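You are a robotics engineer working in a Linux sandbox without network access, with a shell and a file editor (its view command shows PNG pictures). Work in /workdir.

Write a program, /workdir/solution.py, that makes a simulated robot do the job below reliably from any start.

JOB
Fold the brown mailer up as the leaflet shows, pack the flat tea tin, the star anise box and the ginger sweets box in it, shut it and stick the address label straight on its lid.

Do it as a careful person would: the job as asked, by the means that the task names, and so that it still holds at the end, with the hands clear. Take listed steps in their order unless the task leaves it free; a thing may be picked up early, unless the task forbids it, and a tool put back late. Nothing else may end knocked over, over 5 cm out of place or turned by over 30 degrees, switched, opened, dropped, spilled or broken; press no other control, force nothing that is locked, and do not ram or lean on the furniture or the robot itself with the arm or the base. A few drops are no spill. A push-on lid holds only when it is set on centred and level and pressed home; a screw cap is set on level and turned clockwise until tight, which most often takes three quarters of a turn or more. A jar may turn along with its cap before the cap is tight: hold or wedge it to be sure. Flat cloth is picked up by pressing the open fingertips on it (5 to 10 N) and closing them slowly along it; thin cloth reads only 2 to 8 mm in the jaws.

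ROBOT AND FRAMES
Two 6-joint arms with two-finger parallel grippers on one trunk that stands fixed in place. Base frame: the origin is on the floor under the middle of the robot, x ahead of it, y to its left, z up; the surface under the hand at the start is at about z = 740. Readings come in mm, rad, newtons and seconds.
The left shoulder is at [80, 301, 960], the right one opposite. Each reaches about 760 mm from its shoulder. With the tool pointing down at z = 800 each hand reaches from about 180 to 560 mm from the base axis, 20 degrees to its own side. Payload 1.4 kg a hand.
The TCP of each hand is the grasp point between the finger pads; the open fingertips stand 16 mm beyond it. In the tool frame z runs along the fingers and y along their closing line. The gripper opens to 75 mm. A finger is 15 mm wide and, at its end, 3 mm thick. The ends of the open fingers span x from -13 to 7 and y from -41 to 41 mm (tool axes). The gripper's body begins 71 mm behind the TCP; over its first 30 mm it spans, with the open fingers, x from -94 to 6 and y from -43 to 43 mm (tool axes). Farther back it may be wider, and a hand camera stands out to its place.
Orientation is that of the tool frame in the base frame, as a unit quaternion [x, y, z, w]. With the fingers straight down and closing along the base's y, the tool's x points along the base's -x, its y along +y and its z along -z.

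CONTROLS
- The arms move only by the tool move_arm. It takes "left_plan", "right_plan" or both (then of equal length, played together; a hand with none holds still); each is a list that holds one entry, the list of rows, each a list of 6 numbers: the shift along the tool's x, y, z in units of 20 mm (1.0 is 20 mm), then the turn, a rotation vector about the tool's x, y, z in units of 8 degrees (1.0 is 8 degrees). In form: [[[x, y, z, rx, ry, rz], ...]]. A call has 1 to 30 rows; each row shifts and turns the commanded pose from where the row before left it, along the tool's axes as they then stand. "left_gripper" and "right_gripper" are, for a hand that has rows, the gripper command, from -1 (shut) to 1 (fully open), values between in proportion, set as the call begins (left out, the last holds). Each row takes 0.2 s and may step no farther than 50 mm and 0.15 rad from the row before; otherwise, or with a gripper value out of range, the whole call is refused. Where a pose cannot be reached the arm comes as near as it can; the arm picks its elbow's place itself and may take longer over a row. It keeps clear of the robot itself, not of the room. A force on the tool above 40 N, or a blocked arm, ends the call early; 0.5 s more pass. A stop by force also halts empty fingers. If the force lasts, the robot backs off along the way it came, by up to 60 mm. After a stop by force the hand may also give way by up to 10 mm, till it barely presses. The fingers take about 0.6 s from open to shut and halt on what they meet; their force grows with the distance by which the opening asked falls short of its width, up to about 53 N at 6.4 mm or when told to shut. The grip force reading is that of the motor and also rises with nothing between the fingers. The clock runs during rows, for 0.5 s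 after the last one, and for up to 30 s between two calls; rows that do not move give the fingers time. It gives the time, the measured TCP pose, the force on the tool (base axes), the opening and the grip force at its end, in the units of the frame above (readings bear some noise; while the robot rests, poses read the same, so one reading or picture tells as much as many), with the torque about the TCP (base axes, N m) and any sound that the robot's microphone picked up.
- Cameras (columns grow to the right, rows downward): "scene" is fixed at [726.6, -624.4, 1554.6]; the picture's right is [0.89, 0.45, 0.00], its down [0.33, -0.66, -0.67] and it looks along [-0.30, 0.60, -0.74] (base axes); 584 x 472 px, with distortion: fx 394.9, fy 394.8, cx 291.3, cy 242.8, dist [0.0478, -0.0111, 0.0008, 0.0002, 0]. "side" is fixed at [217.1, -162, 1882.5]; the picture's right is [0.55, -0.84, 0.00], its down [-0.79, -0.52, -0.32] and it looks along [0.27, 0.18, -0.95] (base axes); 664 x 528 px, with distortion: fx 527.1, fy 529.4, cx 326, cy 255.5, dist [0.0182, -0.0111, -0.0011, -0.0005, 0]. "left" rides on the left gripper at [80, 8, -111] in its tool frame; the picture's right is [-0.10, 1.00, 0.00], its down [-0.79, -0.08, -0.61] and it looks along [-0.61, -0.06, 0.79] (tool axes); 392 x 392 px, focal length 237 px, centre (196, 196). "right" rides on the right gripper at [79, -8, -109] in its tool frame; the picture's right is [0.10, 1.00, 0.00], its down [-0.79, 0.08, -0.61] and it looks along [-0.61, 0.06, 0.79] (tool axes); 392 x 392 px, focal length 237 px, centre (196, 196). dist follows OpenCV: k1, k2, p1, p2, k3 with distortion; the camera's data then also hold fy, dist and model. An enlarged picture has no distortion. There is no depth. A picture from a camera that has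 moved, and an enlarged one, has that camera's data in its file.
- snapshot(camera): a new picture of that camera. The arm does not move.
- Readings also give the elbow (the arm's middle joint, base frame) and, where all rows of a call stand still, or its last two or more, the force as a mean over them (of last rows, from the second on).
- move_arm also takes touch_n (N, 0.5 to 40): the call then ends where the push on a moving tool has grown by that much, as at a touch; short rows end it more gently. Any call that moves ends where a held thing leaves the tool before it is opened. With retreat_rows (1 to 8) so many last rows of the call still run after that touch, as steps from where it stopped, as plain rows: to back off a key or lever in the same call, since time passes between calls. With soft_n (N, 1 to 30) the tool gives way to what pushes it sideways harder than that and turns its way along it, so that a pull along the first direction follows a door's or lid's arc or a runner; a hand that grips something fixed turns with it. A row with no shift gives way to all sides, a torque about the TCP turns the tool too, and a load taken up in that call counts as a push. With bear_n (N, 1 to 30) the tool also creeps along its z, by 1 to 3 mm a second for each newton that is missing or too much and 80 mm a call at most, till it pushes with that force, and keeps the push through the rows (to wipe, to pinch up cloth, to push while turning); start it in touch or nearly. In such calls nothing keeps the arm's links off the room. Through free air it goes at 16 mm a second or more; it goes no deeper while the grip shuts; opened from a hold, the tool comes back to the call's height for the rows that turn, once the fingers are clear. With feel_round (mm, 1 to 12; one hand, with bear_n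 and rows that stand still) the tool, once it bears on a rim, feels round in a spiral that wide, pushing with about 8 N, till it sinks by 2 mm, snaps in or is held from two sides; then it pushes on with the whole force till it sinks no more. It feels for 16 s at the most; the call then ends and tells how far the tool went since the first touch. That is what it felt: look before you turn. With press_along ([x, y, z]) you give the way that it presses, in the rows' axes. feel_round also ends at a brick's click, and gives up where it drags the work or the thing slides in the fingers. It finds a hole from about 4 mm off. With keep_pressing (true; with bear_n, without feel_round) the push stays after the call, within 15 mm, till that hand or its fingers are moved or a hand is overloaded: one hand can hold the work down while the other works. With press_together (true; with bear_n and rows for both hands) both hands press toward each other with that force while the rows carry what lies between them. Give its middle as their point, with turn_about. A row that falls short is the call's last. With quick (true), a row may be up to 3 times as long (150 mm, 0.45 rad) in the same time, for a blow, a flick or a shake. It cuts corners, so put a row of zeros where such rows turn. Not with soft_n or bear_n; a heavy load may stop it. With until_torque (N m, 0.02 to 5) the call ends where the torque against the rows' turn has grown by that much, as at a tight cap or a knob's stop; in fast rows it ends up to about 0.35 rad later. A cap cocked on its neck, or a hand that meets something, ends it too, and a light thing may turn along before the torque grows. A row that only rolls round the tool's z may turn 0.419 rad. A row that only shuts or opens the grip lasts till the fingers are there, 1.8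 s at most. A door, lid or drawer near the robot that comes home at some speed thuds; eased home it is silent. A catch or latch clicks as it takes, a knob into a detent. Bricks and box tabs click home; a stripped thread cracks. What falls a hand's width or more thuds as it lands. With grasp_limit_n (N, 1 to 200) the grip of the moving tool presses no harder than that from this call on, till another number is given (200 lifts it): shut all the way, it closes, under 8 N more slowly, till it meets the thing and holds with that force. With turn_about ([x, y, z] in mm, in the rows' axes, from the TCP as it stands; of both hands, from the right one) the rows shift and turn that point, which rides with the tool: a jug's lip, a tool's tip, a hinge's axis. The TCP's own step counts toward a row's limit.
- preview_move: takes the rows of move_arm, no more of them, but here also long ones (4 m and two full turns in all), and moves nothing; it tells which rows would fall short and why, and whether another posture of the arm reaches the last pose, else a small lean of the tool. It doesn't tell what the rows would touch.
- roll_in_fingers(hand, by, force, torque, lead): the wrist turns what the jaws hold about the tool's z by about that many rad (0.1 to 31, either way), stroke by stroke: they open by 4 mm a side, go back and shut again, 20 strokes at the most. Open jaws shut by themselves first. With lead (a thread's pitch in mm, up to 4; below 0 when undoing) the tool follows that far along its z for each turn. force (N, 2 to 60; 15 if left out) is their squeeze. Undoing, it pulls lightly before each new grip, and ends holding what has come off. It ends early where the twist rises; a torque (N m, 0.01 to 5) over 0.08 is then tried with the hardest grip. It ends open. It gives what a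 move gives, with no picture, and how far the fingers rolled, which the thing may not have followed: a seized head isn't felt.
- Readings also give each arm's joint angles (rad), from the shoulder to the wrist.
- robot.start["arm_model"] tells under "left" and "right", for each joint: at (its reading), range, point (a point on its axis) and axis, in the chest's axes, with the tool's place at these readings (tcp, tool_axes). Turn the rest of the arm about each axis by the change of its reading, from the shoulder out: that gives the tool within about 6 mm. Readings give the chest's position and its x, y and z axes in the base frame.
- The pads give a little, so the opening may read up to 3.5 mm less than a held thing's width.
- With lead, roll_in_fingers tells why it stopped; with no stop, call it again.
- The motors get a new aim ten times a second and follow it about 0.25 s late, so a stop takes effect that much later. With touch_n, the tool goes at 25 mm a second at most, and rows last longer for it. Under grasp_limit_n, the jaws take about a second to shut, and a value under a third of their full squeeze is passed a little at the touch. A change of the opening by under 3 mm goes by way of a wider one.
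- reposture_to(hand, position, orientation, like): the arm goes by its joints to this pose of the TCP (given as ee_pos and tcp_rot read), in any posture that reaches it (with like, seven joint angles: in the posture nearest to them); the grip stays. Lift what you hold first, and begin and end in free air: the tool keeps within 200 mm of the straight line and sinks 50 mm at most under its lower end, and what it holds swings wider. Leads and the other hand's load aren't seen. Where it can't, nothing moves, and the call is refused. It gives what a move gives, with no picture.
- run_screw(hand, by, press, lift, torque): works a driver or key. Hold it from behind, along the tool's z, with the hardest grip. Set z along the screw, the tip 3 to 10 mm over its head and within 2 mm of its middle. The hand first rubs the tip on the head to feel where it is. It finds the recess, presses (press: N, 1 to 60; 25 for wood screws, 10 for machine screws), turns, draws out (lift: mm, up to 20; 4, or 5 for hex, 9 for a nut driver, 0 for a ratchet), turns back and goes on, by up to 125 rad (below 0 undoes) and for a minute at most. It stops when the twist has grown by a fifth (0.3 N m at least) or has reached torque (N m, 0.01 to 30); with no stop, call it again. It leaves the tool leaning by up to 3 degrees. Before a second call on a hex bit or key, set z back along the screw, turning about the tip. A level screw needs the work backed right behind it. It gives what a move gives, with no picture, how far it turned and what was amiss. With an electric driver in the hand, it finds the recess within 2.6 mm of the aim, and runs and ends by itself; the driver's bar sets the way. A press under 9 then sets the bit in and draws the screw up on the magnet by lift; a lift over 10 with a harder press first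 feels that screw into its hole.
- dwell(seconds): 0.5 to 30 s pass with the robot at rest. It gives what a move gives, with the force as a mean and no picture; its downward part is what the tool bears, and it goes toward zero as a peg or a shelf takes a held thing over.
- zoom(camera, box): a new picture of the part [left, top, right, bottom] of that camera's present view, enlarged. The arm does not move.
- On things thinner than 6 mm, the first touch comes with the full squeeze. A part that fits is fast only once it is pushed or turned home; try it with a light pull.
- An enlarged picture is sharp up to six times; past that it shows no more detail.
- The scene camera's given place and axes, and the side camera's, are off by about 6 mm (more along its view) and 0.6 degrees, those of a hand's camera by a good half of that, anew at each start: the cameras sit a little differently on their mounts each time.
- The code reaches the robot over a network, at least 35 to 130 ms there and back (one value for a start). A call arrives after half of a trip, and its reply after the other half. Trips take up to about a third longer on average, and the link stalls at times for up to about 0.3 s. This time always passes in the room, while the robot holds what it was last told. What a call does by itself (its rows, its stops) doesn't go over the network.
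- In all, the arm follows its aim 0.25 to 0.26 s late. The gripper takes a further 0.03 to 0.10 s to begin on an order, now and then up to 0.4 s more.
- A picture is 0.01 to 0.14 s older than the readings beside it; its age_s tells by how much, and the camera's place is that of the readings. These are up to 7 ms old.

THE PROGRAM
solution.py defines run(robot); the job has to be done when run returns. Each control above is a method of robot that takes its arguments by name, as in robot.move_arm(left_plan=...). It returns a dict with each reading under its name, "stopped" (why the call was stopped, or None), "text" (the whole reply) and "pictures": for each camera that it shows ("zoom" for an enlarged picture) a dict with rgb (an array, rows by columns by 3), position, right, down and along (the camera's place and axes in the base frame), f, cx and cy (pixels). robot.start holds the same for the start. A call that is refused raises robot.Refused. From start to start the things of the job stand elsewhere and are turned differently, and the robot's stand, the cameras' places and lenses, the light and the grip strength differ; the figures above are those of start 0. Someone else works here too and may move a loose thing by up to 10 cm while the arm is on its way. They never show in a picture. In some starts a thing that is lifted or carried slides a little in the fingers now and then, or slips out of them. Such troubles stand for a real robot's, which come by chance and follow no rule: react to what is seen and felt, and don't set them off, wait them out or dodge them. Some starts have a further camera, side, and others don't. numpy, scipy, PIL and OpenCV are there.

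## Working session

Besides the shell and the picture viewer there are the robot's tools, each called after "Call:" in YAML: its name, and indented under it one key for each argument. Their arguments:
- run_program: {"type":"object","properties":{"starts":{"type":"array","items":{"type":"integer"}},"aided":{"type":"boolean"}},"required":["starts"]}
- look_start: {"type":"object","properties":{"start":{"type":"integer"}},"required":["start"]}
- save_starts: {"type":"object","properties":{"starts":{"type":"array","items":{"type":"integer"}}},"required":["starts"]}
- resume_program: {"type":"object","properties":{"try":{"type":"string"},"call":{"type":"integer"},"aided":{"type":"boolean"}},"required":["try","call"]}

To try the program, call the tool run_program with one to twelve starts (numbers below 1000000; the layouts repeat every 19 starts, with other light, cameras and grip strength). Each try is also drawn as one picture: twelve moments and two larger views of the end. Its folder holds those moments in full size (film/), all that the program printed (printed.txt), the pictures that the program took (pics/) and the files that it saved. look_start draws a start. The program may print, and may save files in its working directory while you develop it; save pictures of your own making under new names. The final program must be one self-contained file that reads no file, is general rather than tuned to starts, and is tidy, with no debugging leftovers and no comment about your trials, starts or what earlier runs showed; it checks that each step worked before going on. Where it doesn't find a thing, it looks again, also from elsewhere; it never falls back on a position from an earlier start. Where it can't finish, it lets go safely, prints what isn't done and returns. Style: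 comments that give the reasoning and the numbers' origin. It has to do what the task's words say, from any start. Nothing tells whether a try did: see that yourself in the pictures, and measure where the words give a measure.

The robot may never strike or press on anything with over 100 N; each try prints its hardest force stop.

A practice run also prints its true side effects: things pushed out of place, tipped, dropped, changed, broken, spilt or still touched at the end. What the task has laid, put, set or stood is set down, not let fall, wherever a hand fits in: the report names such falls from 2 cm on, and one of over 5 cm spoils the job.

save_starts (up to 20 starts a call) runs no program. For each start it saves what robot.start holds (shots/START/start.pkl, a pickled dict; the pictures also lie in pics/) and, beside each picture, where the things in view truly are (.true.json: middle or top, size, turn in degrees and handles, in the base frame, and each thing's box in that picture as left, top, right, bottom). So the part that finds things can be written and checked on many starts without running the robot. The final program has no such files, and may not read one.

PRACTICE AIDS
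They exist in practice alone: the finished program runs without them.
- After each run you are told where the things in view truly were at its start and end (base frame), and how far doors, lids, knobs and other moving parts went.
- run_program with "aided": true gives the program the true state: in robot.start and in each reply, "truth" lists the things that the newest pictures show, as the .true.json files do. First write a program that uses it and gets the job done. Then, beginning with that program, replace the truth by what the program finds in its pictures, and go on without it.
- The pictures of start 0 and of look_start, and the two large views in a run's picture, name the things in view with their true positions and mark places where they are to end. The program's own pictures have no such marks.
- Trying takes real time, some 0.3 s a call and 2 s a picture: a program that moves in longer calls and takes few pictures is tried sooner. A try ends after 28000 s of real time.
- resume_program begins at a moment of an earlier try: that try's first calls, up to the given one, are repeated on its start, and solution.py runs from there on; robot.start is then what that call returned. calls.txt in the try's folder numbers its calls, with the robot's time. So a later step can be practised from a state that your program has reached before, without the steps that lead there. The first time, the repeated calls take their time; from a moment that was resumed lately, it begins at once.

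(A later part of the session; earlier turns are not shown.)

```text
truly, at the start (base frame, mm): brown mailer middle [344.0, 91.0, 741.0], turned -97.0 degrees; flat tea tin middle [301.0, 560.0, 748.0], turned -135.0 degrees; brown mailer inside top [348.0, 91.0, 743.0], turned -97.0 degrees; star anise box middle [436.0, 432.0, 748.0], turned 154.0 degrees; ginger sweets box middle [563.0, 283.0, 748.0], turned 60.0 degrees; address label middle [409.0, -267.0, 815.0], turned -65.0 degrees; brown mailer right front ear middle [239.0, -13.0, 741.0], turned to -0.0 degrees (shut 90.0, open 0.0); brown mailer left inner wall middle [368.0, 293.0, 741.0], turned to 0.0 degrees (shut 90.0, open 0.0); brown mailer right outer wall middle [329.0, -36.0, 741.0], turned to -0.0 degrees (shut 90.0, open 0.0); brown mailer left wall top middle [364.0, 256.0, 741.0], turned to 0.0 degrees (shut 90.0, open 0.0); brown mailer right wall top middle [325.0, -73.0, 741.0], turned to 0.0 degrees (shut 90.0, open 0.0); brown mailer front wall middle [252.0, 102.0, 741.0], turned to 0.0 degrees (shut 90.0, open 0.0); brown mailer left outer wall middle [359.0, 219.0, 741.0], turned to -0.0 degrees (shut 90.0, open 0.0); brown mailer right inner wall middle [320.0, -110.0, 741.0], turned to 0.0 degrees (shut 90.0, open 0.0); brown mailer left front ear middle [266.0, 218.0, 741.0], turned to -0.0 degrees (shut 90.0, open 0.0); brown mailer right back ear middle [422.0, -35.0, 741.0], turned to 0.0 degrees (shut 90.0, open 0.0)
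truly, at the end (base frame, mm): brown mailer middle [405.0, 105.0, 741.0], turned -73.0 degrees; flat tea tin middle [412.0, 75.0, 751.0], turned -73.0 degrees; brown mailer inside top [409.0, 107.0, 743.0], turned -73.0 degrees; star anise box middle [395.0, 135.0, 751.0], turned 107.0 degrees; ginger sweets box middle [402.0, 110.0, 768.0], turned 107.0 degrees; address label middle [409.0, 87.0, 812.0], turned -70.0 degrees; brown mailer left wall top middle [379.0, 192.0, 811.0], turned to 82.1 degrees (shut 90.0, open 0.0); brown mailer left front ear middle [347.0, 182.0, 775.0], turned to 89.5 degrees (shut 90.0, open 0.0); brown mailer left lid wing middle [381.0, 184.0, 784.0], turned to 89.1 degrees (shut 90.0, open 0.0); brown mailer left outer wall middle [378.0, 195.0, 776.0], turned to 89.6 degrees (shut 90.0, open 0.0); brown mailer left inner wall middle [380.0, 188.0, 777.0], turned to 97.2 degrees (shut 90.0, open 0.0); brown mailer right wall top middle [432.0, 19.0, 811.0], turned to 81.6 degrees (shut 90.0, open 0.0); brown mailer left back ear middle [409.0, 201.0, 774.0], turned to 89.5 degrees (shut 90.0, open 0.0); brown mailer right front ear middle [400.0, 9.0, 775.0], turned to 89.5 degrees (shut 90.0, open 0.0); brown mailer lid middle [406.0, 105.0, 810.0], turned to 89.6 degrees (shut 90.0, open 0.0); brown mailer right lid wing middle [430.0, 28.0, 784.0], turned to 92.1 degrees (shut 90.0, open 0.0)
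truly, parts that move: brown mailer right front ear turns from 90 (shut) to 0 (open) degrees: -0 at the start, -9.5 to 153.9 on the way, 89.5 at the end; brown mailer left inner wall turns from 90 (shut) to 0 (open) degrees: 0 at the start, -0.1 to 106.3 on the way, 97.2 at the end; brown mailer right outer wall turns from 90 (shut) to 0 (open) degrees: -0 at the start, -0.3 to 90.4 on the way, 89.7 at the end; brown mailer left wall top turns from 90 (shut) to 0 (open) degrees: 0 at the start, 0 to 98.9 on the way, 82.1 at the end; brown mailer right wall top turns from 90 (shut) to 0 (open) degrees: 0 at the start, -0.3 to 98.2 on the way, 81.6 at the end; brown mailer front wall turns from 90 (shut) to 0 (open) degrees: 0 at the start, 0 to 140.9 on the way, 88.2 at the end; brown mailer left outer wall turns from 90 (shut) to 0 (open) degrees: -0 at the start, -0 to 90.4 on the way, 89.6 at the end; brown mailer right inner wall turns from 90 (shut) to 0 (open) degrees: 0 at the start, 0 to 109.9 on the way, 97.7 at the end
tag 240102-7286
    label at [-1.  -2.7  2.3] [98.5]
#602 == stick_label t=1420: box 405,105,741 y-73 front=88
#603 == end t=1421: box 405,105,741 y-73 back=91 flap=90 front=88 LBear=90 LFear=90 Lliner=97 Lrim=82 Lwall=90 Lwing=89 lid=90 RBear=90 RFear=90 Rliner=98 Rrim=82 Rwall=90 Rwing=92
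 real 2018 cpu 207

start 108: the program ran to its end; ended at 1355 s after 555 calls; force stops 0; side effects: none; picture: runs/063_start108/film.png
truly, at the start (base frame, mm): brown mailer middle [415.0, 121.0, 741.0], turned -56.0 degrees; flat tea tin middle [324.0, 440.0, 748.0], turned 125.0 degrees; brown mailer inside top [419.0, 123.0, 743.0], turned -56.0 degrees; star anise box middle [439.0, 518.0, 748.0], turned 131.0 degrees; ginger sweets box middle [440.0, 415.0, 748.0], turned 176.0 degrees; address label middle [313.0, -247.0, 815.0], turned -99.0 degrees; brown mailer front wall middle [338.0, 69.0, 741.0], turned to 0.0 degrees (shut 90.0, open 0.0); brown mailer right front ear middle [403.0, -27.0, 741.0], turned to -0.0 degrees (shut 90.0, open 0.0); brown mailer left front ear middle [274.0, 166.0, 741.0], turned to -0.0 degrees (shut 90.0, open 0.0); brown mailer left inner wall middle [303.0, 290.0, 741.0], turned to 0.0 degrees (shut 90.0, open 0.0); brown mailer left wall top middle [323.0, 259.0, 741.0], turned to 0.0 degrees (shut 90.0, open 0.0); brown mailer right outer wall middle [486.0, 14.0, 741.0], turned to -0.0 degrees (shut 90.0, open 0.0); brown mailer left back ear middle [427.0, 269.0, 741.0], turned to 0.0 degrees (shut 90.0, open 0.0); brown mailer left outer wall middle [344.0, 227.0, 741.0], turned to -0.0 degrees (shut 90.0, open 0.0); brown mailer right wall top middle [507.0, -17.0, 741.0], turned to 0.0 degrees (shut 90.0, open 0.0); brown mailer left lid wing middle [510.0, 313.0, 741.0], turned to 0.0 degrees (shut 90.0, open 0.0)
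truly, at the end (base frame, mm): brown mailer middle [398.0, 106.0, 741.0], turned -72.0 degrees; flat tea tin middle [409.0, 77.0, 751.0], turned 109.0 degrees; brown mailer inside top [402.0, 108.0, 743.0], turned -72.0 degrees; star anise box middle [390.0, 136.0, 751.0], turned 109.0 degrees; ginger sweets box middle [398.0, 108.0, 768.0], turned 108.0 degrees; address label middle [405.0, 88.0, 810.0], turned -70.0 degrees; brown mailer left wall top middle [370.0, 192.0, 811.0], turned to 84.1 degrees (shut 90.0, open 0.0); brown mailer left front ear middle [339.0, 181.0, 775.0], turned to 89.5 degrees (shut 90.0, open 0.0); brown mailer left lid wing middle [374.0, 185.0, 783.0], turned to 89.3 degrees (shut 90.0, open 0.0); brown mailer left outer wall middle [369.0, 195.0, 776.0], turned to 89.6 degrees (shut 90.0, open 0.0); brown mailer left inner wall middle [371.0, 188.0, 777.0], turned to 95.3 degrees (shut 90.0, open 0.0); brown mailer right wall top middle [427.0, 21.0, 811.0], turned to 81.3 degrees (shut 90.0, open 0.0); brown mailer left back ear middle [400.0, 202.0, 774.0], turned to 89.5 degrees (shut 90.0, open 0.0); brown mailer right front ear middle [395.0, 10.0, 775.0], turned to 89.5 degrees (shut 90.0, open 0.0); brown mailer lid middle [399.0, 106.0, 808.0], turned to 91.1 degrees (shut 90.0, open 0.0); brown mailer right lid wing middle [425.0, 29.0, 783.0], turned to 90.1 degrees (shut 90.0, open 0.0)
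truly, parts that move: brown mailer front wall turns from 90 (shut) to 0 (open) degrees: 0 at the start, 0 to 142.4 on the way, 89.1 at the end; brown mailer right front ear turns from 90 (shut) to 0 (open) degrees: -0 at the start, -12.6 to 149.2 on the way, 89.5 at the end; brown mailer left front ear turns from 90 (shut) to 0 (open) degrees: -0 at the start, -12.6 to 152 on the way, 89.5 at the end; brown mailer left inner wall turns from 90 (shut) to 0 (open) degrees: 0 at the start, -0.1 to 101 on the way, 95.3 at the end; brown mailer left wall top turns from 90 (shut) to 0 (open) degrees: 0 at the start, 0 to 99 on the way, 84.1 at the end; brown mailer right outer wall turns from 90 (shut) to 0 (open) degrees: -0 at the start, -0.1 to 90.4 on the way, 89.7 at the end; brown mailer left back ear turns from 90 (shut) to 0 (open) degrees: 0 at the start, -24.8 to 147 on the way, 89.5 at the end; brown mailer left outer wall turns from 90 (shut) to 0 (open) degrees: -0 at the start, -0 to 90.4 on the way, 89.6 at the end
tag 240102-1273
    label at [-0.7  0.9  1. ] [100.]
#554 == stick_label t=1354: box 398,106,741 y-72
#555 == end t=1354: box 398,106,741 y-72 back=91 flap=89 front=89 LBear=90 LFear=90 Lliner=95 Lrim=84 Lwall=90 Lwing=89 lid=91 RBear=90 RFear=90 Rliner=98 Rrim=81 Rwall=90 Rwing=90
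 real 1866 cpu 199

start 110: the program ran to its end; ended at 1453 s after 617 calls; force stops 0; side effects: none; picture: runs/063_start110/film.png
truly, at the start (base frame, mm): brown mailer middle [434.0, 121.0, 741.0], turned -132.0 degrees; flat tea tin middle [455.0, 430.0, 748.0], turned 75.0 degrees; brown mailer inside top [437.0, 118.0, 743.0], turned -132.0 degrees; star anise box middle [658.0, 333.0, 748.0], turned 83.0 degrees; ginger sweets box middle [711.0, 171.0, 748.0], turned -53.0 degrees; address label middle [513.0, -286.0, 815.0], turned -93.0 degrees; brown mailer right inner wall middle [298.0, -30.0, 741.0], turned to 0.0 degrees (shut 90.0, open 0.0); brown mailer front wall middle [364.0, 183.0, 741.0], turned to 0.0 degrees (shut 90.0, open 0.0); brown mailer right wall top middle [323.0, -3.0, 741.0], turned to -0.0 degrees (shut 90.0, open 0.0); brown mailer right outer wall middle [348.0, 26.0, 741.0], turned to -0.0 degrees (shut 90.0, open 0.0); brown mailer left front ear middle [443.0, 269.0, 741.0], turned to -0.0 degrees (shut 90.0, open 0.0); brown mailer right front ear middle [287.0, 96.0, 741.0], turned to -0.0 degrees (shut 90.0, open 0.0); brown mailer right back ear middle [425.0, -27.0, 741.0], turned to 0.0 degrees (shut 90.0, open 0.0); brown mailer left outer wall middle [519.0, 216.0, 741.0], turned to -0.0 degrees (shut 90.0, open 0.0); brown mailer left wall top middle [544.0, 245.0, 741.0], turned to 0.0 degrees (shut 90.0, open 0.0); brown mailer right lid wing middle [500.0, -83.0, 741.0], turned to 0.0 degrees (shut 90.0, open 0.0)
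truly, at the end (base frame, mm): brown mailer middle [374.0, 97.0, 741.0], turned -73.0 degrees; flat tea tin middle [385.0, 66.0, 751.0], turned 108.0 degrees; brown mailer inside top [378.0, 98.0, 743.0], turned -73.0 degrees; star anise box middle [366.0, 127.0, 751.0], turned 107.0 degrees; ginger sweets box middle [375.0, 99.0, 768.0], turned -74.0 degrees; address label middle [385.0, 73.0, 814.0], turned -72.0 degrees; brown mailer left wall top middle [348.0, 183.0, 811.0], turned to 81.0 degrees (shut 90.0, open 0.0); brown mailer left lid wing middle [350.0, 175.0, 787.0], turned to 90.9 degrees (shut 90.0, open 0.0); brown mailer right wall top middle [400.0, 11.0, 811.0], turned to 81.3 degrees (shut 90.0, open 0.0); brown mailer left front ear middle [316.0, 174.0, 775.0], turned to 89.5 degrees (shut 90.0, open 0.0); brown mailer left outer wall middle [347.0, 186.0, 776.0], turned to 89.7 degrees (shut 90.0, open 0.0); brown mailer left inner wall middle [349.0, 180.0, 778.0], turned to 98.4 degrees (shut 90.0, open 0.0); brown mailer right front ear middle [369.0, 1.0, 775.0], turned to 89.5 degrees (shut 90.0, open 0.0); brown mailer left back ear middle [378.0, 193.0, 774.0], turned to 89.5 degrees (shut 90.0, open 0.0); brown mailer right lid wing middle [397.0, 18.0, 787.0], turned to 90.2 degrees (shut 90.0, open 0.0); brown mailer lid middle [374.0, 97.0, 812.0], turned to 86.9 degrees (shut 90.0, open 0.0)
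truly, parts that move: brown mailer right inner wall turns from 90 (shut) to 0 (open) degrees: 0 at the start, -0.1 to 110 on the way, 98.1 at the end; brown mailer front wall turns from 90 (shut) to 0 (open) degrees: 0 at the start, 0 to 142.5 on the way, 89.1 at the end; brown mailer right wall top turns from 90 (shut) to 0 (open) degrees: -0 at the start, -0 to 98.2 on the way, 81.3 at the end; brown mailer right outer wall turns from 90 (shut) to 0 (open) degrees: -0 at the start, -0.8 to 90.4 on the way, 89.7 at the end; brown mailer left front ear turns from 90 (shut) to 0 (open) degrees: -0 at the start, -12.9 to 150.4 on the way, 89.5 at the end; brown mailer right front ear turns from 90 (shut) to 0 (open) degrees: -0 at the start, -12.9 to 152 on the way, 89.5 at the end; brown mailer right back ear turns from 90 (shut) to 0 (open) degrees: 0 at the start, -27.3 to 136.2 on the way, 89.5 at the end; brown mailer left outer wall turns from 90 (shut) to 0 (open) degrees: -0 at the start, -0 to 90.4 on the way, 89.7 at the end
tag 240101-1793
    label at [5.6 2.3 0.9] [84.8]
#616 == stick_label t=1451: box 374,97,741 y-73 flap=93
#617 == end t=1452: box 374,97,741 y-73 back=91 flap=93 front=89 LBear=90 LFear=90 Lliner=98 Lrim=81 Lwall=90 Lwing=91 lid=87 RBear=90 RFear=90 Rliner=98 Rrim=81 Rwall=90 Rwing=90
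 real 2002 cpu 203

start 111: the program ran to its end; ended at 1441 s after 602 calls; force stops 2, the hardest at 42 N; side effects: none; picture: runs/063_start111/film.png
truly, at the start (base frame, mm): brown mailer middle [362.0, -35.0, 741.0], turned -116.0 degrees; flat tea tin middle [620.0, 282.0, 748.0], turned 18.0 degrees; brown mailer inside top [366.0, -36.0, 743.0], turned -116.0 degrees; star anise box middle [306.0, 282.0, 748.0], turned 158.0 degrees; ginger sweets box middle [665.0, 58.0, 748.0], turned -6.0 degrees; address label middle [294.0, -424.0, 815.0], turned -66.0 degrees; brown mailer right outer wall middle [306.0, -150.0, 741.0], turned to -0.0 degrees (shut 90.0, open 0.0); brown mailer right wall top middle [290.0, -184.0, 741.0], turned to 0.0 degrees (shut 90.0, open 0.0); brown mailer left front ear middle [330.0, 110.0, 741.0], turned to -0.0 degrees (shut 90.0, open 0.0); brown mailer right front ear middle [229.0, -99.0, 741.0], turned to -0.0 degrees (shut 90.0, open 0.0); brown mailer right back ear middle [395.0, -179.0, 741.0], turned to 0.0 degrees (shut 90.0, open 0.0); brown mailer left inner wall middle [450.0, 148.0, 741.0], turned to 0.0 degrees (shut 90.0, open 0.0); brown mailer left wall top middle [434.0, 115.0, 741.0], turned to 0.0 degrees (shut 90.0, open 0.0); brown mailer right inner wall middle [274.0, -218.0, 741.0], turned to 0.0 degrees (shut 90.0, open 0.0); brown mailer front wall middle [278.0, 6.0, 741.0], turned to 0.0 degrees (shut 90.0, open 0.0); brown mailer left outer wall middle [418.0, 81.0, 741.0], turned to -0.0 degrees (shut 90.0, open 0.0)
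truly, at the end (base frame, mm): brown mailer middle [388.0, 110.0, 741.0], turned -72.0 degrees; flat tea tin middle [394.0, 81.0, 751.0], turned 108.0 degrees; brown mailer inside top [391.0, 112.0, 743.0], turned -72.0 degrees; star anise box middle [376.0, 141.0, 751.0], turned 108.0 degrees; ginger sweets box middle [385.0, 114.0, 768.0], turned -72.0 degrees; address label middle [396.0, 90.0, 810.0], turned -71.0 degrees; brown mailer left wall top middle [360.0, 196.0, 811.0], turned to 81.4 degrees (shut 90.0, open 0.0); brown mailer left front ear middle [328.0, 186.0, 775.0], turned to 89.5 degrees (shut 90.0, open 0.0); brown mailer left lid wing middle [363.0, 188.0, 783.0], turned to 90.8 degrees (shut 90.0, open 0.0); brown mailer left outer wall middle [359.0, 199.0, 776.0], turned to 89.7 degrees (shut 90.0, open 0.0); brown mailer left inner wall middle [361.0, 193.0, 778.0], turned to 97.9 degrees (shut 90.0, open 0.0); brown mailer right wall top middle [416.0, 25.0, 811.0], turned to 81.5 degrees (shut 90.0, open 0.0); brown mailer left back ear middle [390.0, 206.0, 774.0], turned to 89.5 degrees (shut 90.0, open 0.0); brown mailer right front ear middle [384.0, 14.0, 775.0], turned to 89.5 degrees (shut 90.0, open 0.0); brown mailer lid middle [388.0, 110.0, 808.0], turned to 91.1 degrees (shut 90.0, open 0.0); brown mailer right lid wing middle [414.0, 32.0, 783.0], turned to 89.2 degrees (shut 90.0, open 0.0)
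truly, parts that move: brown mailer right outer wall turns from 90 (shut) to 0 (open) degrees: -0 at the start, -0.1 to 90.4 on the way, 89.7 at the end; brown mailer right wall top turns from 90 (shut) to 0 (open) degrees: 0 at the start, 0 to 98.1 on the way, 81.5 at the end; brown mailer left front ear turns from 90 (shut) to 0 (open) degrees: -0 at the start, -13.5 to 151.9 on the way, 89.5 at the end; brown mailer right front ear turns from 90 (shut) to 0 (open) degrees: -0 at the start, -13.5 to 148.5 on the way, 89.5 at the end; brown mailer right back ear turns from 90 (shut) to 0 (open) degrees: 0 at the start, -25.9 to 145 on the way, 89.5 at the end; brown mailer left inner wall turns from 90 (shut) to 0 (open) degrees: 0 at the start, -0.1 to 108.8 on the way, 97.9 at the end; brown mailer left wall top turns from 90 (shut) to 0 (open) degrees: 0 at the start, 0 to 98.7 on the way, 81.4 at the end; brown mailer right inner wall turns from 90 (shut) to 0 (open) degrees: 0 at the start, 0 to 109.7 on the way, 97.8 at the end
tag 240102-8965
    label at [1.3 1.  0.7] [97.]
#601 == stick_label t=1439: box 388,110,741 y-72
#602 == end t=1440: box 388,110,741 y-72 back=91 flap=88 front=89 LBear=90 LFear=90 Lliner=98 Lrim=81 Lwall=90 Lwing=91 lid=91 RBear=90 RFear=90 Rliner=98 Rrim=82 Rwall=90 Rwing=89
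 real 1966 cpu 191

start 112: the program ran to its end; ended at 1317 s after 556 calls; force stops 0; side effects: parcel lid is still touched; parcel flap is still touched; picture: runs/063_start112/film.png
truly, at the start (base frame, mm): brown mailer middle [348.0, 15.0, 741.0], turned -107.0 degrees; flat tea tin middle [253.0, 345.0, 748.0], turned 9.0 degrees; brown mailer inside top [352.0, 14.0, 743.0], turned -107.0 degrees; star anise box middle [552.0, 203.0, 748.0], turned 147.0 degrees; ginger sweets box middle [369.0, 388.0, 748.0], turned 150.0 degrees; address label middle [456.0, -252.0, 815.0], turned -115.0 degrees; brown mailer right front ear middle [226.0, -70.0, 741.0], turned to -0.0 degrees (shut 90.0, open 0.0); brown mailer right outer wall middle [311.0, -108.0, 741.0], turned to -0.0 degrees (shut 90.0, open 0.0); brown mailer front wall middle [259.0, 42.0, 741.0], turned to 0.0 degrees (shut 90.0, open 0.0); brown mailer right wall top middle [300.0, -144.0, 741.0], turned to 0.0 degrees (shut 90.0, open 0.0); brown mailer right inner wall middle [289.0, -179.0, 741.0], turned to 0.0 degrees (shut 90.0, open 0.0); brown mailer right back ear middle [402.0, -123.0, 741.0], turned to 0.0 degrees (shut 90.0, open 0.0); brown mailer back wall middle [438.0, -12.0, 741.0], turned to -0.0 degrees (shut 90.0, open 0.0); brown mailer left front ear middle [294.0, 153.0, 741.0], turned to -0.0 degrees (shut 90.0, open 0.0); brown mailer left inner wall middle [407.0, 209.0, 741.0], turned to 0.0 degrees (shut 90.0, open 0.0); brown mailer left wall top middle [396.0, 173.0, 741.0], turned to 0.0 degrees (shut 90.0, open 0.0)
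truly, at the end (base frame, mm): brown mailer middle [274.0, 274.0, 801.0], turned -60.0 degrees; flat tea tin middle [291.0, 246.0, 812.0], turned 120.0 degrees; brown mailer inside top [277.0, 275.0, 803.0], turned -60.0 degrees; star anise box middle [257.0, 301.0, 810.0], turned 120.0 degrees; ginger sweets box middle [274.0, 278.0, 828.0], turned 119.0 degrees; address label middle [456.0, -252.0, 815.0], turned -115.0 degrees; brown mailer tuck flap middle [290.0, 287.0, 996.0], turned to 87.0 degrees (shut 90.0, open 0.0); brown mailer left lid wing middle [253.0, 357.0, 935.0], turned to 93.0 degrees (shut 90.0, open 0.0); brown mailer lid middle [315.0, 300.0, 936.0], turned to -11.6 degrees (shut 90.0, open 0.0); brown mailer right lid wing middle [335.0, 215.0, 938.0], turned to 85.5 degrees (shut 90.0, open 0.0); brown mailer left wall top middle [218.0, 347.0, 868.0], turned to 81.1 degrees (shut 90.0, open 0.0); brown mailer back wall middle [319.0, 300.0, 844.0], turned to 89.9 degrees (shut 90.0, open 0.0); brown mailer left back ear middle [252.0, 366.0, 837.0], turned to 89.5 degrees (shut 90.0, open 0.0); brown mailer left inner wall middle [225.0, 346.0, 835.0], turned to 98.3 degrees (shut 90.0, open 0.0); brown mailer right wall top middle [308.0, 191.0, 871.0], turned to 83.7 degrees (shut 90.0, open 0.0); brown mailer left outer wall middle [222.0, 352.0, 833.0], turned to 89.7 degrees (shut 90.0, open 0.0)
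truly, parts that move: brown mailer right front ear turns from 90 (shut) to 0 (open) degrees: -0 at the start, -16.8 to 152.1 on the way, 89.5 at the end; brown mailer right outer wall turns from 90 (shut) to 0 (open) degrees: -0 at the start, -0.4 to 90.4 on the way, 89.6 at the end; brown mailer front wall turns from 90 (shut) to 0 (open) degrees: 0 at the start, 0 to 144 on the way, 89.7 at the end; brown mailer right wall top turns from 90 (shut) to 0 (open) degrees: 0 at the start, 0 to 97.8 on the way, 83.7 at the end; brown mailer right inner wall turns from 90 (shut) to 0 (open) degrees: 0 at the start, 0 to 101.1 on the way, 95.8 at the end; brown mailer right back ear turns from 90 (shut) to 0 (open) degrees: 0 at the start, -27.8 to 144.6 on the way, 89.5 at the end; brown mailer back wall turns from 90 (shut) to 0 (open) degrees: -0 at the start, -0.5 to 148.1 on the way, 89.9 at the end; brown mailer left front ear turns from 90 (shut) to 0 (open) degrees: -0 at the start, -16.8 to 152.8 on the way, 89.5 at the end
tag 240102-8781
#555 look leave_: 308,256,-63 sh 7 ERR 36,36,-2 tilt9 back=101/90 lid=20/-12 flap=91
TROUBLE shut the mailer is lost from sight ['ensure', 'close_lid', 'tuck', 'leave_wedge', 'look', 'look']
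#556 == end t=1317: box 274,274,801 y-60 tilt9 back=90 flap=87 front=90 LBear=90 LFear=90 Lliner=98 Lrim=81 Lwall=90 Lwing=93 lid=-12 RBear=90 RFear=90 Rliner=96 Rrim=84 Rwall=90 Rwing=86
 real 1853 cpu 217

start 113: the program ran to its end; ended at 1515 s after 640 calls; force stops 1, the hardest at 45 N; side effects: none; picture: runs/063_start113/film.png
truly, at the start (base frame, mm): brown mailer middle [496.0, 230.0, 741.0], turned 164.0 degrees; flat tea tin middle [309.0, 488.0, 748.0], turned -35.0 degrees; brown mailer inside top [495.0, 226.0, 743.0], turned 164.0 degrees; star anise box middle [415.0, 584.0, 748.0], turned 31.0 degrees; ginger sweets box middle [548.0, 422.0, 748.0], turned -14.0 degrees; address label middle [504.0, -234.0, 815.0], turned -108.0 degrees; brown mailer right lid wing middle [340.0, 82.0, 741.0], turned to 0.0 degrees (shut 90.0, open 0.0); brown mailer tuck flap middle [419.0, -33.0, 741.0], turned to -0.0 degrees (shut 90.0, open 0.0); brown mailer right back ear middle [358.0, 174.0, 741.0], turned to 0.0 degrees (shut 90.0, open 0.0); brown mailer right inner wall middle [301.0, 287.0, 741.0], turned to 0.0 degrees (shut 90.0, open 0.0); brown mailer lid middle [444.0, 52.0, 741.0], turned to -0.0 degrees (shut 90.0, open 0.0); brown mailer right front ear middle [410.0, 351.0, 741.0], turned to -0.0 degrees (shut 90.0, open 0.0); brown mailer right wall top middle [337.0, 276.0, 741.0], turned to 0.0 degrees (shut 90.0, open 0.0); brown mailer right outer wall middle [373.0, 266.0, 741.0], turned to -0.0 degrees (shut 90.0, open 0.0); brown mailer back wall middle [470.0, 140.0, 741.0], turned to -0.0 degrees (shut 90.0, open 0.0); brown mailer left lid wing middle [547.0, 21.0, 741.0], turned to 0.0 degrees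 (shut 90.0, open 0.0)
truly, at the end (base frame, mm): brown mailer middle [392.0, 105.0, 741.0], turned -72.0 degrees; flat tea tin middle [400.0, 74.0, 751.0], turned -73.0 degrees; brown mailer inside top [396.0, 106.0, 743.0], turned -72.0 degrees; star anise box middle [385.0, 136.0, 751.0], turned -73.0 degrees; ginger sweets box middle [390.0, 107.0, 768.0], turned -72.0 degrees; address label middle [398.0, 84.0, 812.0], turned -71.0 degrees; brown mailer left wall top middle [364.0, 190.0, 811.0], turned to 82.8 degrees (shut 90.0, open 0.0); brown mailer left lid wing middle [367.0, 183.0, 784.0], turned to 89.1 degrees (shut 90.0, open 0.0); brown mailer left front ear middle [333.0, 180.0, 775.0], turned to 89.5 degrees (shut 90.0, open 0.0); brown mailer left outer wall middle [363.0, 193.0, 776.0], turned to 89.6 degrees (shut 90.0, open 0.0); brown mailer left inner wall middle [365.0, 187.0, 777.0], turned to 96.5 degrees (shut 90.0, open 0.0); brown mailer right wall top middle [420.0, 19.0, 811.0], turned to 82.0 degrees (shut 90.0, open 0.0); brown mailer left back ear middle [395.0, 200.0, 774.0], turned to 89.5 degrees (shut 90.0, open 0.0); brown mailer right front ear middle [389.0, 9.0, 775.0], turned to 89.5 degrees (shut 90.0, open 0.0); brown mailer lid middle [392.0, 105.0, 810.0], turned to 89.6 degrees (shut 90.0, open 0.0); brown mailer right lid wing middle [418.0, 28.0, 784.0], turned to 93.1 degrees (shut 90.0, open 0.0)
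truly, parts that move: brown mailer right lid wing turns from 90 (shut) to 0 (open) degrees: 0 at the start, -7.6 to 156.8 on the way, 93.1 at the end; brown mailer tuck flap turns from 90 (shut) to 0 (open) degrees: -0 at the start, -1 to 136.3 on the way, 90.1 at the end; brown mailer right back ear turns from 90 (shut) to 0 (open) degrees: 0 at the start, -26.4 to 145.6 on the way, 89.5 at the end; brown mailer right inner wall turns from 90 (shut) to 0 (open) degrees: 0 at the start, 0 to 99.7 on the way, 97.4 at the end; brown mailer lid turns from 90 (shut) to 0 (open) degrees: -0 at the start, -16.2 to 91.2 on the way, 89.6 at the end; brown mailer right front ear turns from 90 (shut) to 0 (open) degrees: -0 at the start, -10.8 to 148.6 on the way, 89.5 at the end; brown mailer right wall top turns from 90 (shut) to 0 (open) degrees: 0 at the start, -0.2 to 98.4 on the way, 82 at the end; brown mailer right outer wall turns from 90 (shut) to 0 (open) degrees: -0 at the start, -0 to 90.4 on the way, 89.7 at the end
tag 240102-4815
    label at [1.5 0.7 1.3] [99.9]
#639 == stick_label t=1513: box 392,105,741 y-72 flap=90
#640 == end t=1514: box 392,105,741 y-72 back=91 flap=90 front=89 LBear=90 LFear=90 Lliner=96 Lrim=83 Lwall=90 Lwing=89 lid=90 RBear=90 RFear=90 Rliner=97 Rrim=82 Rwall=90 Rwing=93
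 real 2055 cpu 210

start 115: the program ran to its end; ended at 1472 s after 611 calls; force stops 0; side effects: none; picture: runs/063_start115/film.png
truly, at the start (base frame, mm): brown mailer middle [340.0, 54.0, 741.0], turned -105.0 degrees; flat tea tin middle [249.0, 297.0, 748.0], turned 73.0 degrees; brown mailer inside top [343.0, 53.0, 743.0], turned -105.0 degrees; star anise box middle [394.0, 399.0, 748.0], turned 59.0 degrees; ginger sweets box middle [534.0, 285.0, 748.0], turned 117.0 degrees; address label middle [299.0, -366.0, 815.0], turned -94.0 degrees; brown mailer right outer wall middle [307.0, -69.0, 741.0], turned to -0.0 degrees (shut 90.0, open 0.0); brown mailer right front ear middle [221.0, -34.0, 741.0], turned to -0.0 degrees (shut 90.0, open 0.0); brown mailer right wall top middle [297.0, -106.0, 741.0], turned to 0.0 degrees (shut 90.0, open 0.0); brown mailer left front ear middle [280.0, 190.0, 741.0], turned to -0.0 degrees (shut 90.0, open 0.0); brown mailer left wall top middle [382.0, 215.0, 741.0], turned to 0.0 degrees (shut 90.0, open 0.0); brown mailer left inner wall middle [392.0, 251.0, 741.0], turned to 0.0 degrees (shut 90.0, open 0.0); brown mailer right inner wall middle [288.0, -142.0, 741.0], turned to 0.0 degrees (shut 90.0, open 0.0); brown mailer left outer wall middle [372.0, 178.0, 741.0], turned to -0.0 degrees (shut 90.0, open 0.0); brown mailer front wall middle [250.0, 78.0, 741.0], turned to 0.0 degrees (shut 90.0, open 0.0); brown mailer right back ear middle [399.0, -82.0, 741.0], turned to 0.0 degrees (shut 90.0, open 0.0)
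truly, at the end (base frame, mm): brown mailer middle [384.0, 112.0, 741.0], turned -72.0 degrees; flat tea tin middle [391.0, 80.0, 751.0], turned 107.0 degrees; brown mailer inside top [387.0, 113.0, 743.0], turned -72.0 degrees; star anise box middle [373.0, 142.0, 751.0], turned 108.0 degrees; ginger sweets box middle [383.0, 114.0, 768.0], turned 107.0 degrees; address label middle [393.0, 89.0, 810.0], turned -70.0 degrees; brown mailer left wall top middle [356.0, 198.0, 811.0], turned to 81.2 degrees (shut 90.0, open 0.0); brown mailer left lid wing middle [359.0, 191.0, 783.0], turned to 89.2 degrees (shut 90.0, open 0.0); brown mailer left front ear middle [324.0, 188.0, 775.0], turned to 89.5 degrees (shut 90.0, open 0.0); brown mailer left outer wall middle [355.0, 201.0, 776.0], turned to 89.7 degrees (shut 90.0, open 0.0); brown mailer left inner wall middle [357.0, 194.0, 778.0], turned to 98.1 degrees (shut 90.0, open 0.0); brown mailer right wall top middle [411.0, 26.0, 811.0], turned to 80.2 degrees (shut 90.0, open 0.0); brown mailer left back ear middle [386.0, 208.0, 774.0], turned to 89.5 degrees (shut 90.0, open 0.0); brown mailer right front ear middle [380.0, 16.0, 775.0], turned to 89.5 degrees (shut 90.0, open 0.0); brown mailer lid middle [384.0, 112.0, 809.0], turned to 90.8 degrees (shut 90.0, open 0.0); brown mailer right lid wing middle [409.0, 36.0, 783.0], turned to 92.9 degrees (shut 90.0, open 0.0)
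truly, parts that move: brown mailer right outer wall turns from 90 (shut) to 0 (open) degrees: -0 at the start, -0.3 to 90.4 on the way, 89.7 at the end; brown mailer right front ear turns from 90 (shut) to 0 (open) degrees: -0 at the start, -17.1 to 146.8 on the way, 89.5 at the end; brown mailer right wall top turns from 90 (shut) to 0 (open) degrees: 0 at the start, 0 to 98.2 on the way, 80.2 at the end; brown mailer left front ear turns from 90 (shut) to 0 (open) degrees: -0 at the start, -17.1 to 146 on the way, 89.5 at the end; brown mailer left wall top turns from 90 (shut) to 0 (open) degrees: 0 at the start, 0 to 98.1 on the way, 81.2 at the end; brown mailer left inner wall turns from 90 (shut) to 0 (open) degrees: 0 at the start, -0.1 to 108.5 on the way, 98.1 at the end; brown mailer right inner wall turns from 90 (shut) to 0 (open) degrees: 0 at the start, 0 to 110.1 on the way, 99.1 at the end; brown mailer left outer wall turns from 90 (shut) to 0 (open) degrees: -0 at the start, -0 to 90.4 on the way, 89.7 at the end
tag 240102-5833
    label at [5.6 3.1 1.6] [97.8]
#610 == stick_label t=1471: box 384,112,741 y-72
#611 == end t=1472: box 384,112,741 y-72 back=91 flap=89 front=89 LBear=90 LFear=90 Lliner=98 Lrim=81 Lwall=90 Lwing=89 lid=91 RBear=90 RFear=90 Rliner=99 Rrim=80 Rwall=90 Rwing=93
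 real 2043 cpu 215
```

```bash
cd /workdir; for s in 112 104 110; do echo "--- $s"; grep -A60 '== pack_goods' runs/063_start$s/log.txt | cut -c1-170 | awk '/== shut/{print;exit}1'; done; cat /tmp/tk.py /tmp/lh.py | head -60
```

```text
--- 112
#473 == pack_goods t=1088:
#476 pinch: |l tip -31,-59,45 err -1,0,1 F 1,2,-0 op 2.4
#479 look grip_f: 400,109,-73 sh 73 front=97/90
#482 swept: box 403,109,742 y-72 lid=-6 Rwing=145 |r tip 45,45,137 err 1,-4,-0 F 2,-10,1
#488 look crease: 400,109,-73 sh 73 Rwing=85
    r hold the front wall cost max 1.8 at 1, mean 1.1
#494 pinch: lid=-1 Rwing=86 |r tip 45,-59,43 err 0,0,-1 F -0,2,-0 op 2.4
#497 look grip_f: 400,110,-73 sh 70 front=94
#501 swept: box 404,107,742 y-73 Lwing=158 lid=-5 |l tip -44,44,137 err -0,-3,1 F -2,-5,-0
#507 look crease: 400,107,-74 sh 68 LFear=86 Lwing=92
#510 pinch: Lwing=93 lid=-2 |l tip -35,62,223 err -0,1,-1 F -2,-2,-1 op 2.2
#511 swept: box 406,108,742 y-74 back=83 flap=96 lid=-15 |l tip -37,78,187 err 0,1,0 F -0,-2,4 op 2.2
#519 look bend_p: 402,114,-73 sh 54 ERR -2,4,-0 front=100/90 back=85 lid=-2 flap=54
    l tuck the flap in cost max 2.7 at 10, mean 0.2
#522 swept: box 402,111,742 y-72 flap=87 lid=2 |l tip -3,58,190 err 0,-1,1 F 2,4,3 op 61.8
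#524 swept: flap=122 lid=3 |l tip -4,60,160 err -1,-5,4 F -2,-4,3 op 61.8
#526 swept: flap=129 lid=6 |l tip -2,41,148 err 1,4,2 F 0,-1,2 op 44.3
#532 look wedged: 396,110,-72 sh 72 lid=8 flap=128
#534 swept: box 390,107,741 y-72 back=91 flap=132 lid=32 Rwing=87 |l tip -3,-9,121 err 3,7,5 F 2,3,2 op 46.2
  #535 stopped in row 4 (left hand): the held thing left the tool; the commanded pose is now the measured one
  #537 stopped in row 4 (left hand): the held thing left the tool; the commanded pose is now the measured one
#538 swept: box 375,97,741 y-72 flap=139 lid=47 Rwing=88 |l tip 3,-23,88 err 7,7,15 F 1,0,9 op 43.7
#547 look leave_: 372,123,-76 sh 7 ERR 125,2,-26 tilt12 back=98/90 lid=33/-14 flap=94/87
#547 look leave_: 309,259,-67 sh 6 ERR -20,38,-16 tilt12 back=100/90 lid=15/-14 flap=85
#551 look leave_: 311,176,-99 sh 4 ERR -8,55,-63 tilt15 back=107/90 lid=0/-6 flap=101/88
#555 look leave_: 308,256,-63 sh 7 ERR 36,36,-2 tilt9 back=101/90 lid=20/-12 flap=91
TROUBLE shut the mailer is lost from sight ['ensure', 'close_lid', 'tuck', 'leave_wedge', 'look', 'look']
#556 == end t=1317: box 274,274,801 y-60 tilt9 back=90 flap=87 front=90 LBear=90 LFear=90 Lliner=98 Lrim=81 Lwall=90 Lwing=93 lid=-12 RBear=90 RFear=90 Rliner=96 Rrim=84 
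--- 104
#479 == pack_goods t=1121:
#482 pinch: box 413,103,742 y-74 front=89 |l tip -29,-57,43 err 1,3,-1 F 1,2,0 op 2.4
#485 look grip_f: 403,108,-74 sh 69 front=87
#488 swept: box 413,105,742 y-73 lid=-6 Rwing=150 |r tip 47,44,136 err 3,-4,-1 F 2,-5,1
#494 look crease: 402,110,-73 sh 70 Rwing=89
    r hold the front wall cost max 2.2 at 1, mean 1.8
#500 pinch: box 414,106,741 y-73 lid=-1 Rwing=89 |r tip 46,-59,44 err 1,1,-0 F 2,-5,3 op 2.4
#503 look grip_f: 404,109,-73 sh 68 front=92 Rwall=84/90
#506 swept: box 417,103,742 y-74 Lwing=152 lid=-5 |l tip -44,42,136 err -1,-3,-4 F -2,-2,-0
#512 look crease: 406,106,-74 sh 67 Rwall=84/90 Lwing=90
#515 pinch: Lwing=90 lid=-2 |l tip -35,61,224 err -0,1,-1 F 0,1,2 op 2.2
#516 swept: box 420,103,742 y-74 back=83 flap=97 lid=-16 |l tip -35,76,186 err 3,1,-1 F -3,-2,3 op 2.2
#524 look bend_p: 407,107,-73 sh 64 back=83 lid=0 flap=58 Rwall=83/90
#527 swept: box 418,103,741 y-73 flap=89 lid=2 |l tip -2,63,188 err 1,-0,0 F 2,5,4 op 61.8
#529 swept: box 418,103,741 y-74 flap=126 lid=-1 |l tip -3,66,157 err 0,-4,1 F -0,-1,3 op 61.8
#531 swept: box 418,103,741 y-73 flap=131 lid=4 |l tip 0,49,147 err 3,4,1 F 1,4,3 op 45.1
#537 look wedged: 403,108,-73 sh 68 lid=3 flap=133 Rwall=83
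#539 swept: box 410,102,741 y-73 back=91 lid=30 |l tip 0,-4,122 err 7,13,6 F 4,4,4 op 46.2
  #541 stopped in row 4 (left hand): the held thing left the tool; the commanded pose is now the measured one
#542 swept: box 398,95,741 y-72 flap=139 lid=51 |l tip 4,-23,90 err 8,7,17 F 1,3,6 op 43.3
#544 swept: box 394,95,741 y-72 flap=128 lid=62 |l tip 2,-35,85 err 7,8,7 F -1,-0,4 op 55.0
#546 swept: box 392,94,741 y-72 flap=111 lid=68 |l tip 1,-43,82 err 7,10,5 F -1,-1,5 op 68.4
#557 look tuck: 381,98,-72 sh 58 lid=78 flap=102
#558 resync: lid=78 |l tip 6,-31,112 err -3,-5,-4 F -4,-2,-0
#561 swept: flap=88 lid=92 |l tip 0,-29,67 err -3,0,8 F 4,1,17
#568 look press_: 381,97,-72 sh 61 lid=85 flap=102/94
#571 swept: flap=88 |l tip 0,-30,67 err -3,-1,8 F 3,2,16
#578 look press_: 381,97,-72 sh 63 lid=85 flap=102/93
#581 swept: flap=88 |l tip -0,-29,67 err -4,1,8 F 5,2,14
#588 look press_: 381,97,-72 sh 63 lid=85 flap=92
TROUBLE shut the lid would not stay folded ['ensure']
#589 == end t=1413: box 392,94,741 y-72 back=90 flap=93 front=89 LBear=90 LFear=90 Lliner=97 Lrim=82 Lwall=90 Lwing=90 lid=86 RBear=90 RFear=90 Rliner=97 Rrim=82 Rwall=90
--- 110
#498 == pack_goods t=1163:
#501 pinch: box 406,99,741 y-75 |l tip -30,-61,45 err 0,-2,1 F 0,0,-1 op 2.5
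#504 look grip_f: 402,102,-75 sh 74 front=94
#507 swept: box 406,100,741 y-74 lid=-4 Rwing=153 |r tip 48,43,136 err 4,-4,-3 F 3,-5,2
#513 look crease: 402,104,-74 sh 71 Rwing=91
    r hold the front wall cost max 2.4 at 1, mean 1.9
#519 pinch: box 406,100,741 y-75 lid=-1 Rwing=90 |r tip 48,-60,43 err 3,-1,-1 F 1,-0,1 op 2.5
#522 look grip_f: 401,102,-74 sh 69 front=93 Rwall=85/90 Rliner=92/99 LFear=86
#525 swept: box 406,99,742 y-75 Lwing=154 lid=-4 |l tip -43,36,137 err -0,-6,-3 F -2,-3,0
#531 look crease: 402,101,-75 sh 63 Rliner=93/98 Lwing=90
#534 pinch: flap=-1 Lwing=91 |l tip -35,59,225 err -0,-2,1 F -1,1,0 op 2.1
#535 swept: box 408,98,742 y-75 back=83 flap=96 lid=-14 |l tip -35,73,189 err 3,-3,1 F -3,-2,5 op 2.1
#543 look bend_p: 403,101,-74 sh 68 front=98/90 back=83 lid=1 flap=56 Rwall=85/90
    l tuck the flap in cost max 1.9 at 10, mean 0.2
#546 swept: box 407,99,741 y-75 flap=87 lid=4 |l tip -2,59,190 err 1,-1,2 F 3,7,3 op 61.9
#548 swept: flap=123 lid=2 |l tip -3,61,159 err -0,-7,3 F 1,-2,3 op 62.2
#550 swept: flap=130 lid=6 |l tip 0,44,148 err 3,1,2 F -2,-3,1 op 44.3
#556 look wedged: 393,101,-74 sh 69 front=93 lid=5 flap=130
#558 swept: box 388,97,741 y-73 back=91 flap=134 lid=30 |l tip -1,-8,122 err 6,8,6 F 2,5,3 op 46.2
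#560 swept: box 383,95,741 y-72 flap=140 lid=63 |l tip 1,-26,83 err 5,4,10 F -2,-0,6 op 42.6
#562 swept: box 381,94,741 y-73 flap=130 lid=65 |l tip 0,-33,87 err 6,10,8 F 3,3,2 op 49.6
#564 swept: flap=104 lid=68 |l tip 1,-41,85 err 7,11,7 F -3,-2,4 op 68.2
#575 look tuck: 375,98,-72 sh 65 lid=94/87 flap=90
#576 == shut t=1352: box 380,95,741 y-73 flap=93
import sys
exec(open('lib.py').read())
for R in sys.argv[1:]:
  for d in sorted(glob.glob('runs/%03d_start*'%int(R))):
    s=d.split('start')[1]; L=[l for l in open(d+'/log.txt') if 'look wedged' in l]
    if not L: continue
    n0=int(L[0].split()[0][1:]); o=[]
    for n,S in states_of(R+':'+s):
        if n==n0+1: o.append('W%.0f,%.0f'%(S['ANG']['left wing'],S['ANG']['right wing']))
        if n0+3<=n<=n0+7:
            S=thaw(S); a=S['arms']['left']; B=inverse(S['place']); e=apply(B@a.pose,TIP)-apply(B@a.goal,TIP)
            o.append('%.0f/%.0f e%s F%.0f'%(S['ANG']['lid'],S['ANG']['flap'],fmt(e[1:]),a.force[2]))
    print(R,s,' | '.join(o))
import sys
exec(open('lib.py').read())
for R in sys.argv[1:]:
  for d in sorted(glob.glob('runs/%03d_start*'%int(R))):
    s=d.split('start')[1]; out=[]
    for n,S in states_of(R+':'+s):
        if S.get('next',0) in('stick_label',None) and 'lid' in S['ANG']: out.append('%.1f'%S['ANG']['lid']); A=S['ANG']
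    if out: print(R,s,' '.join(k for k,_ in itertools.groupby(out)),'|',*['%s=%.1f'%(short(k),A[k]) for k in('back','front','flap','left wing','right wing')])
```

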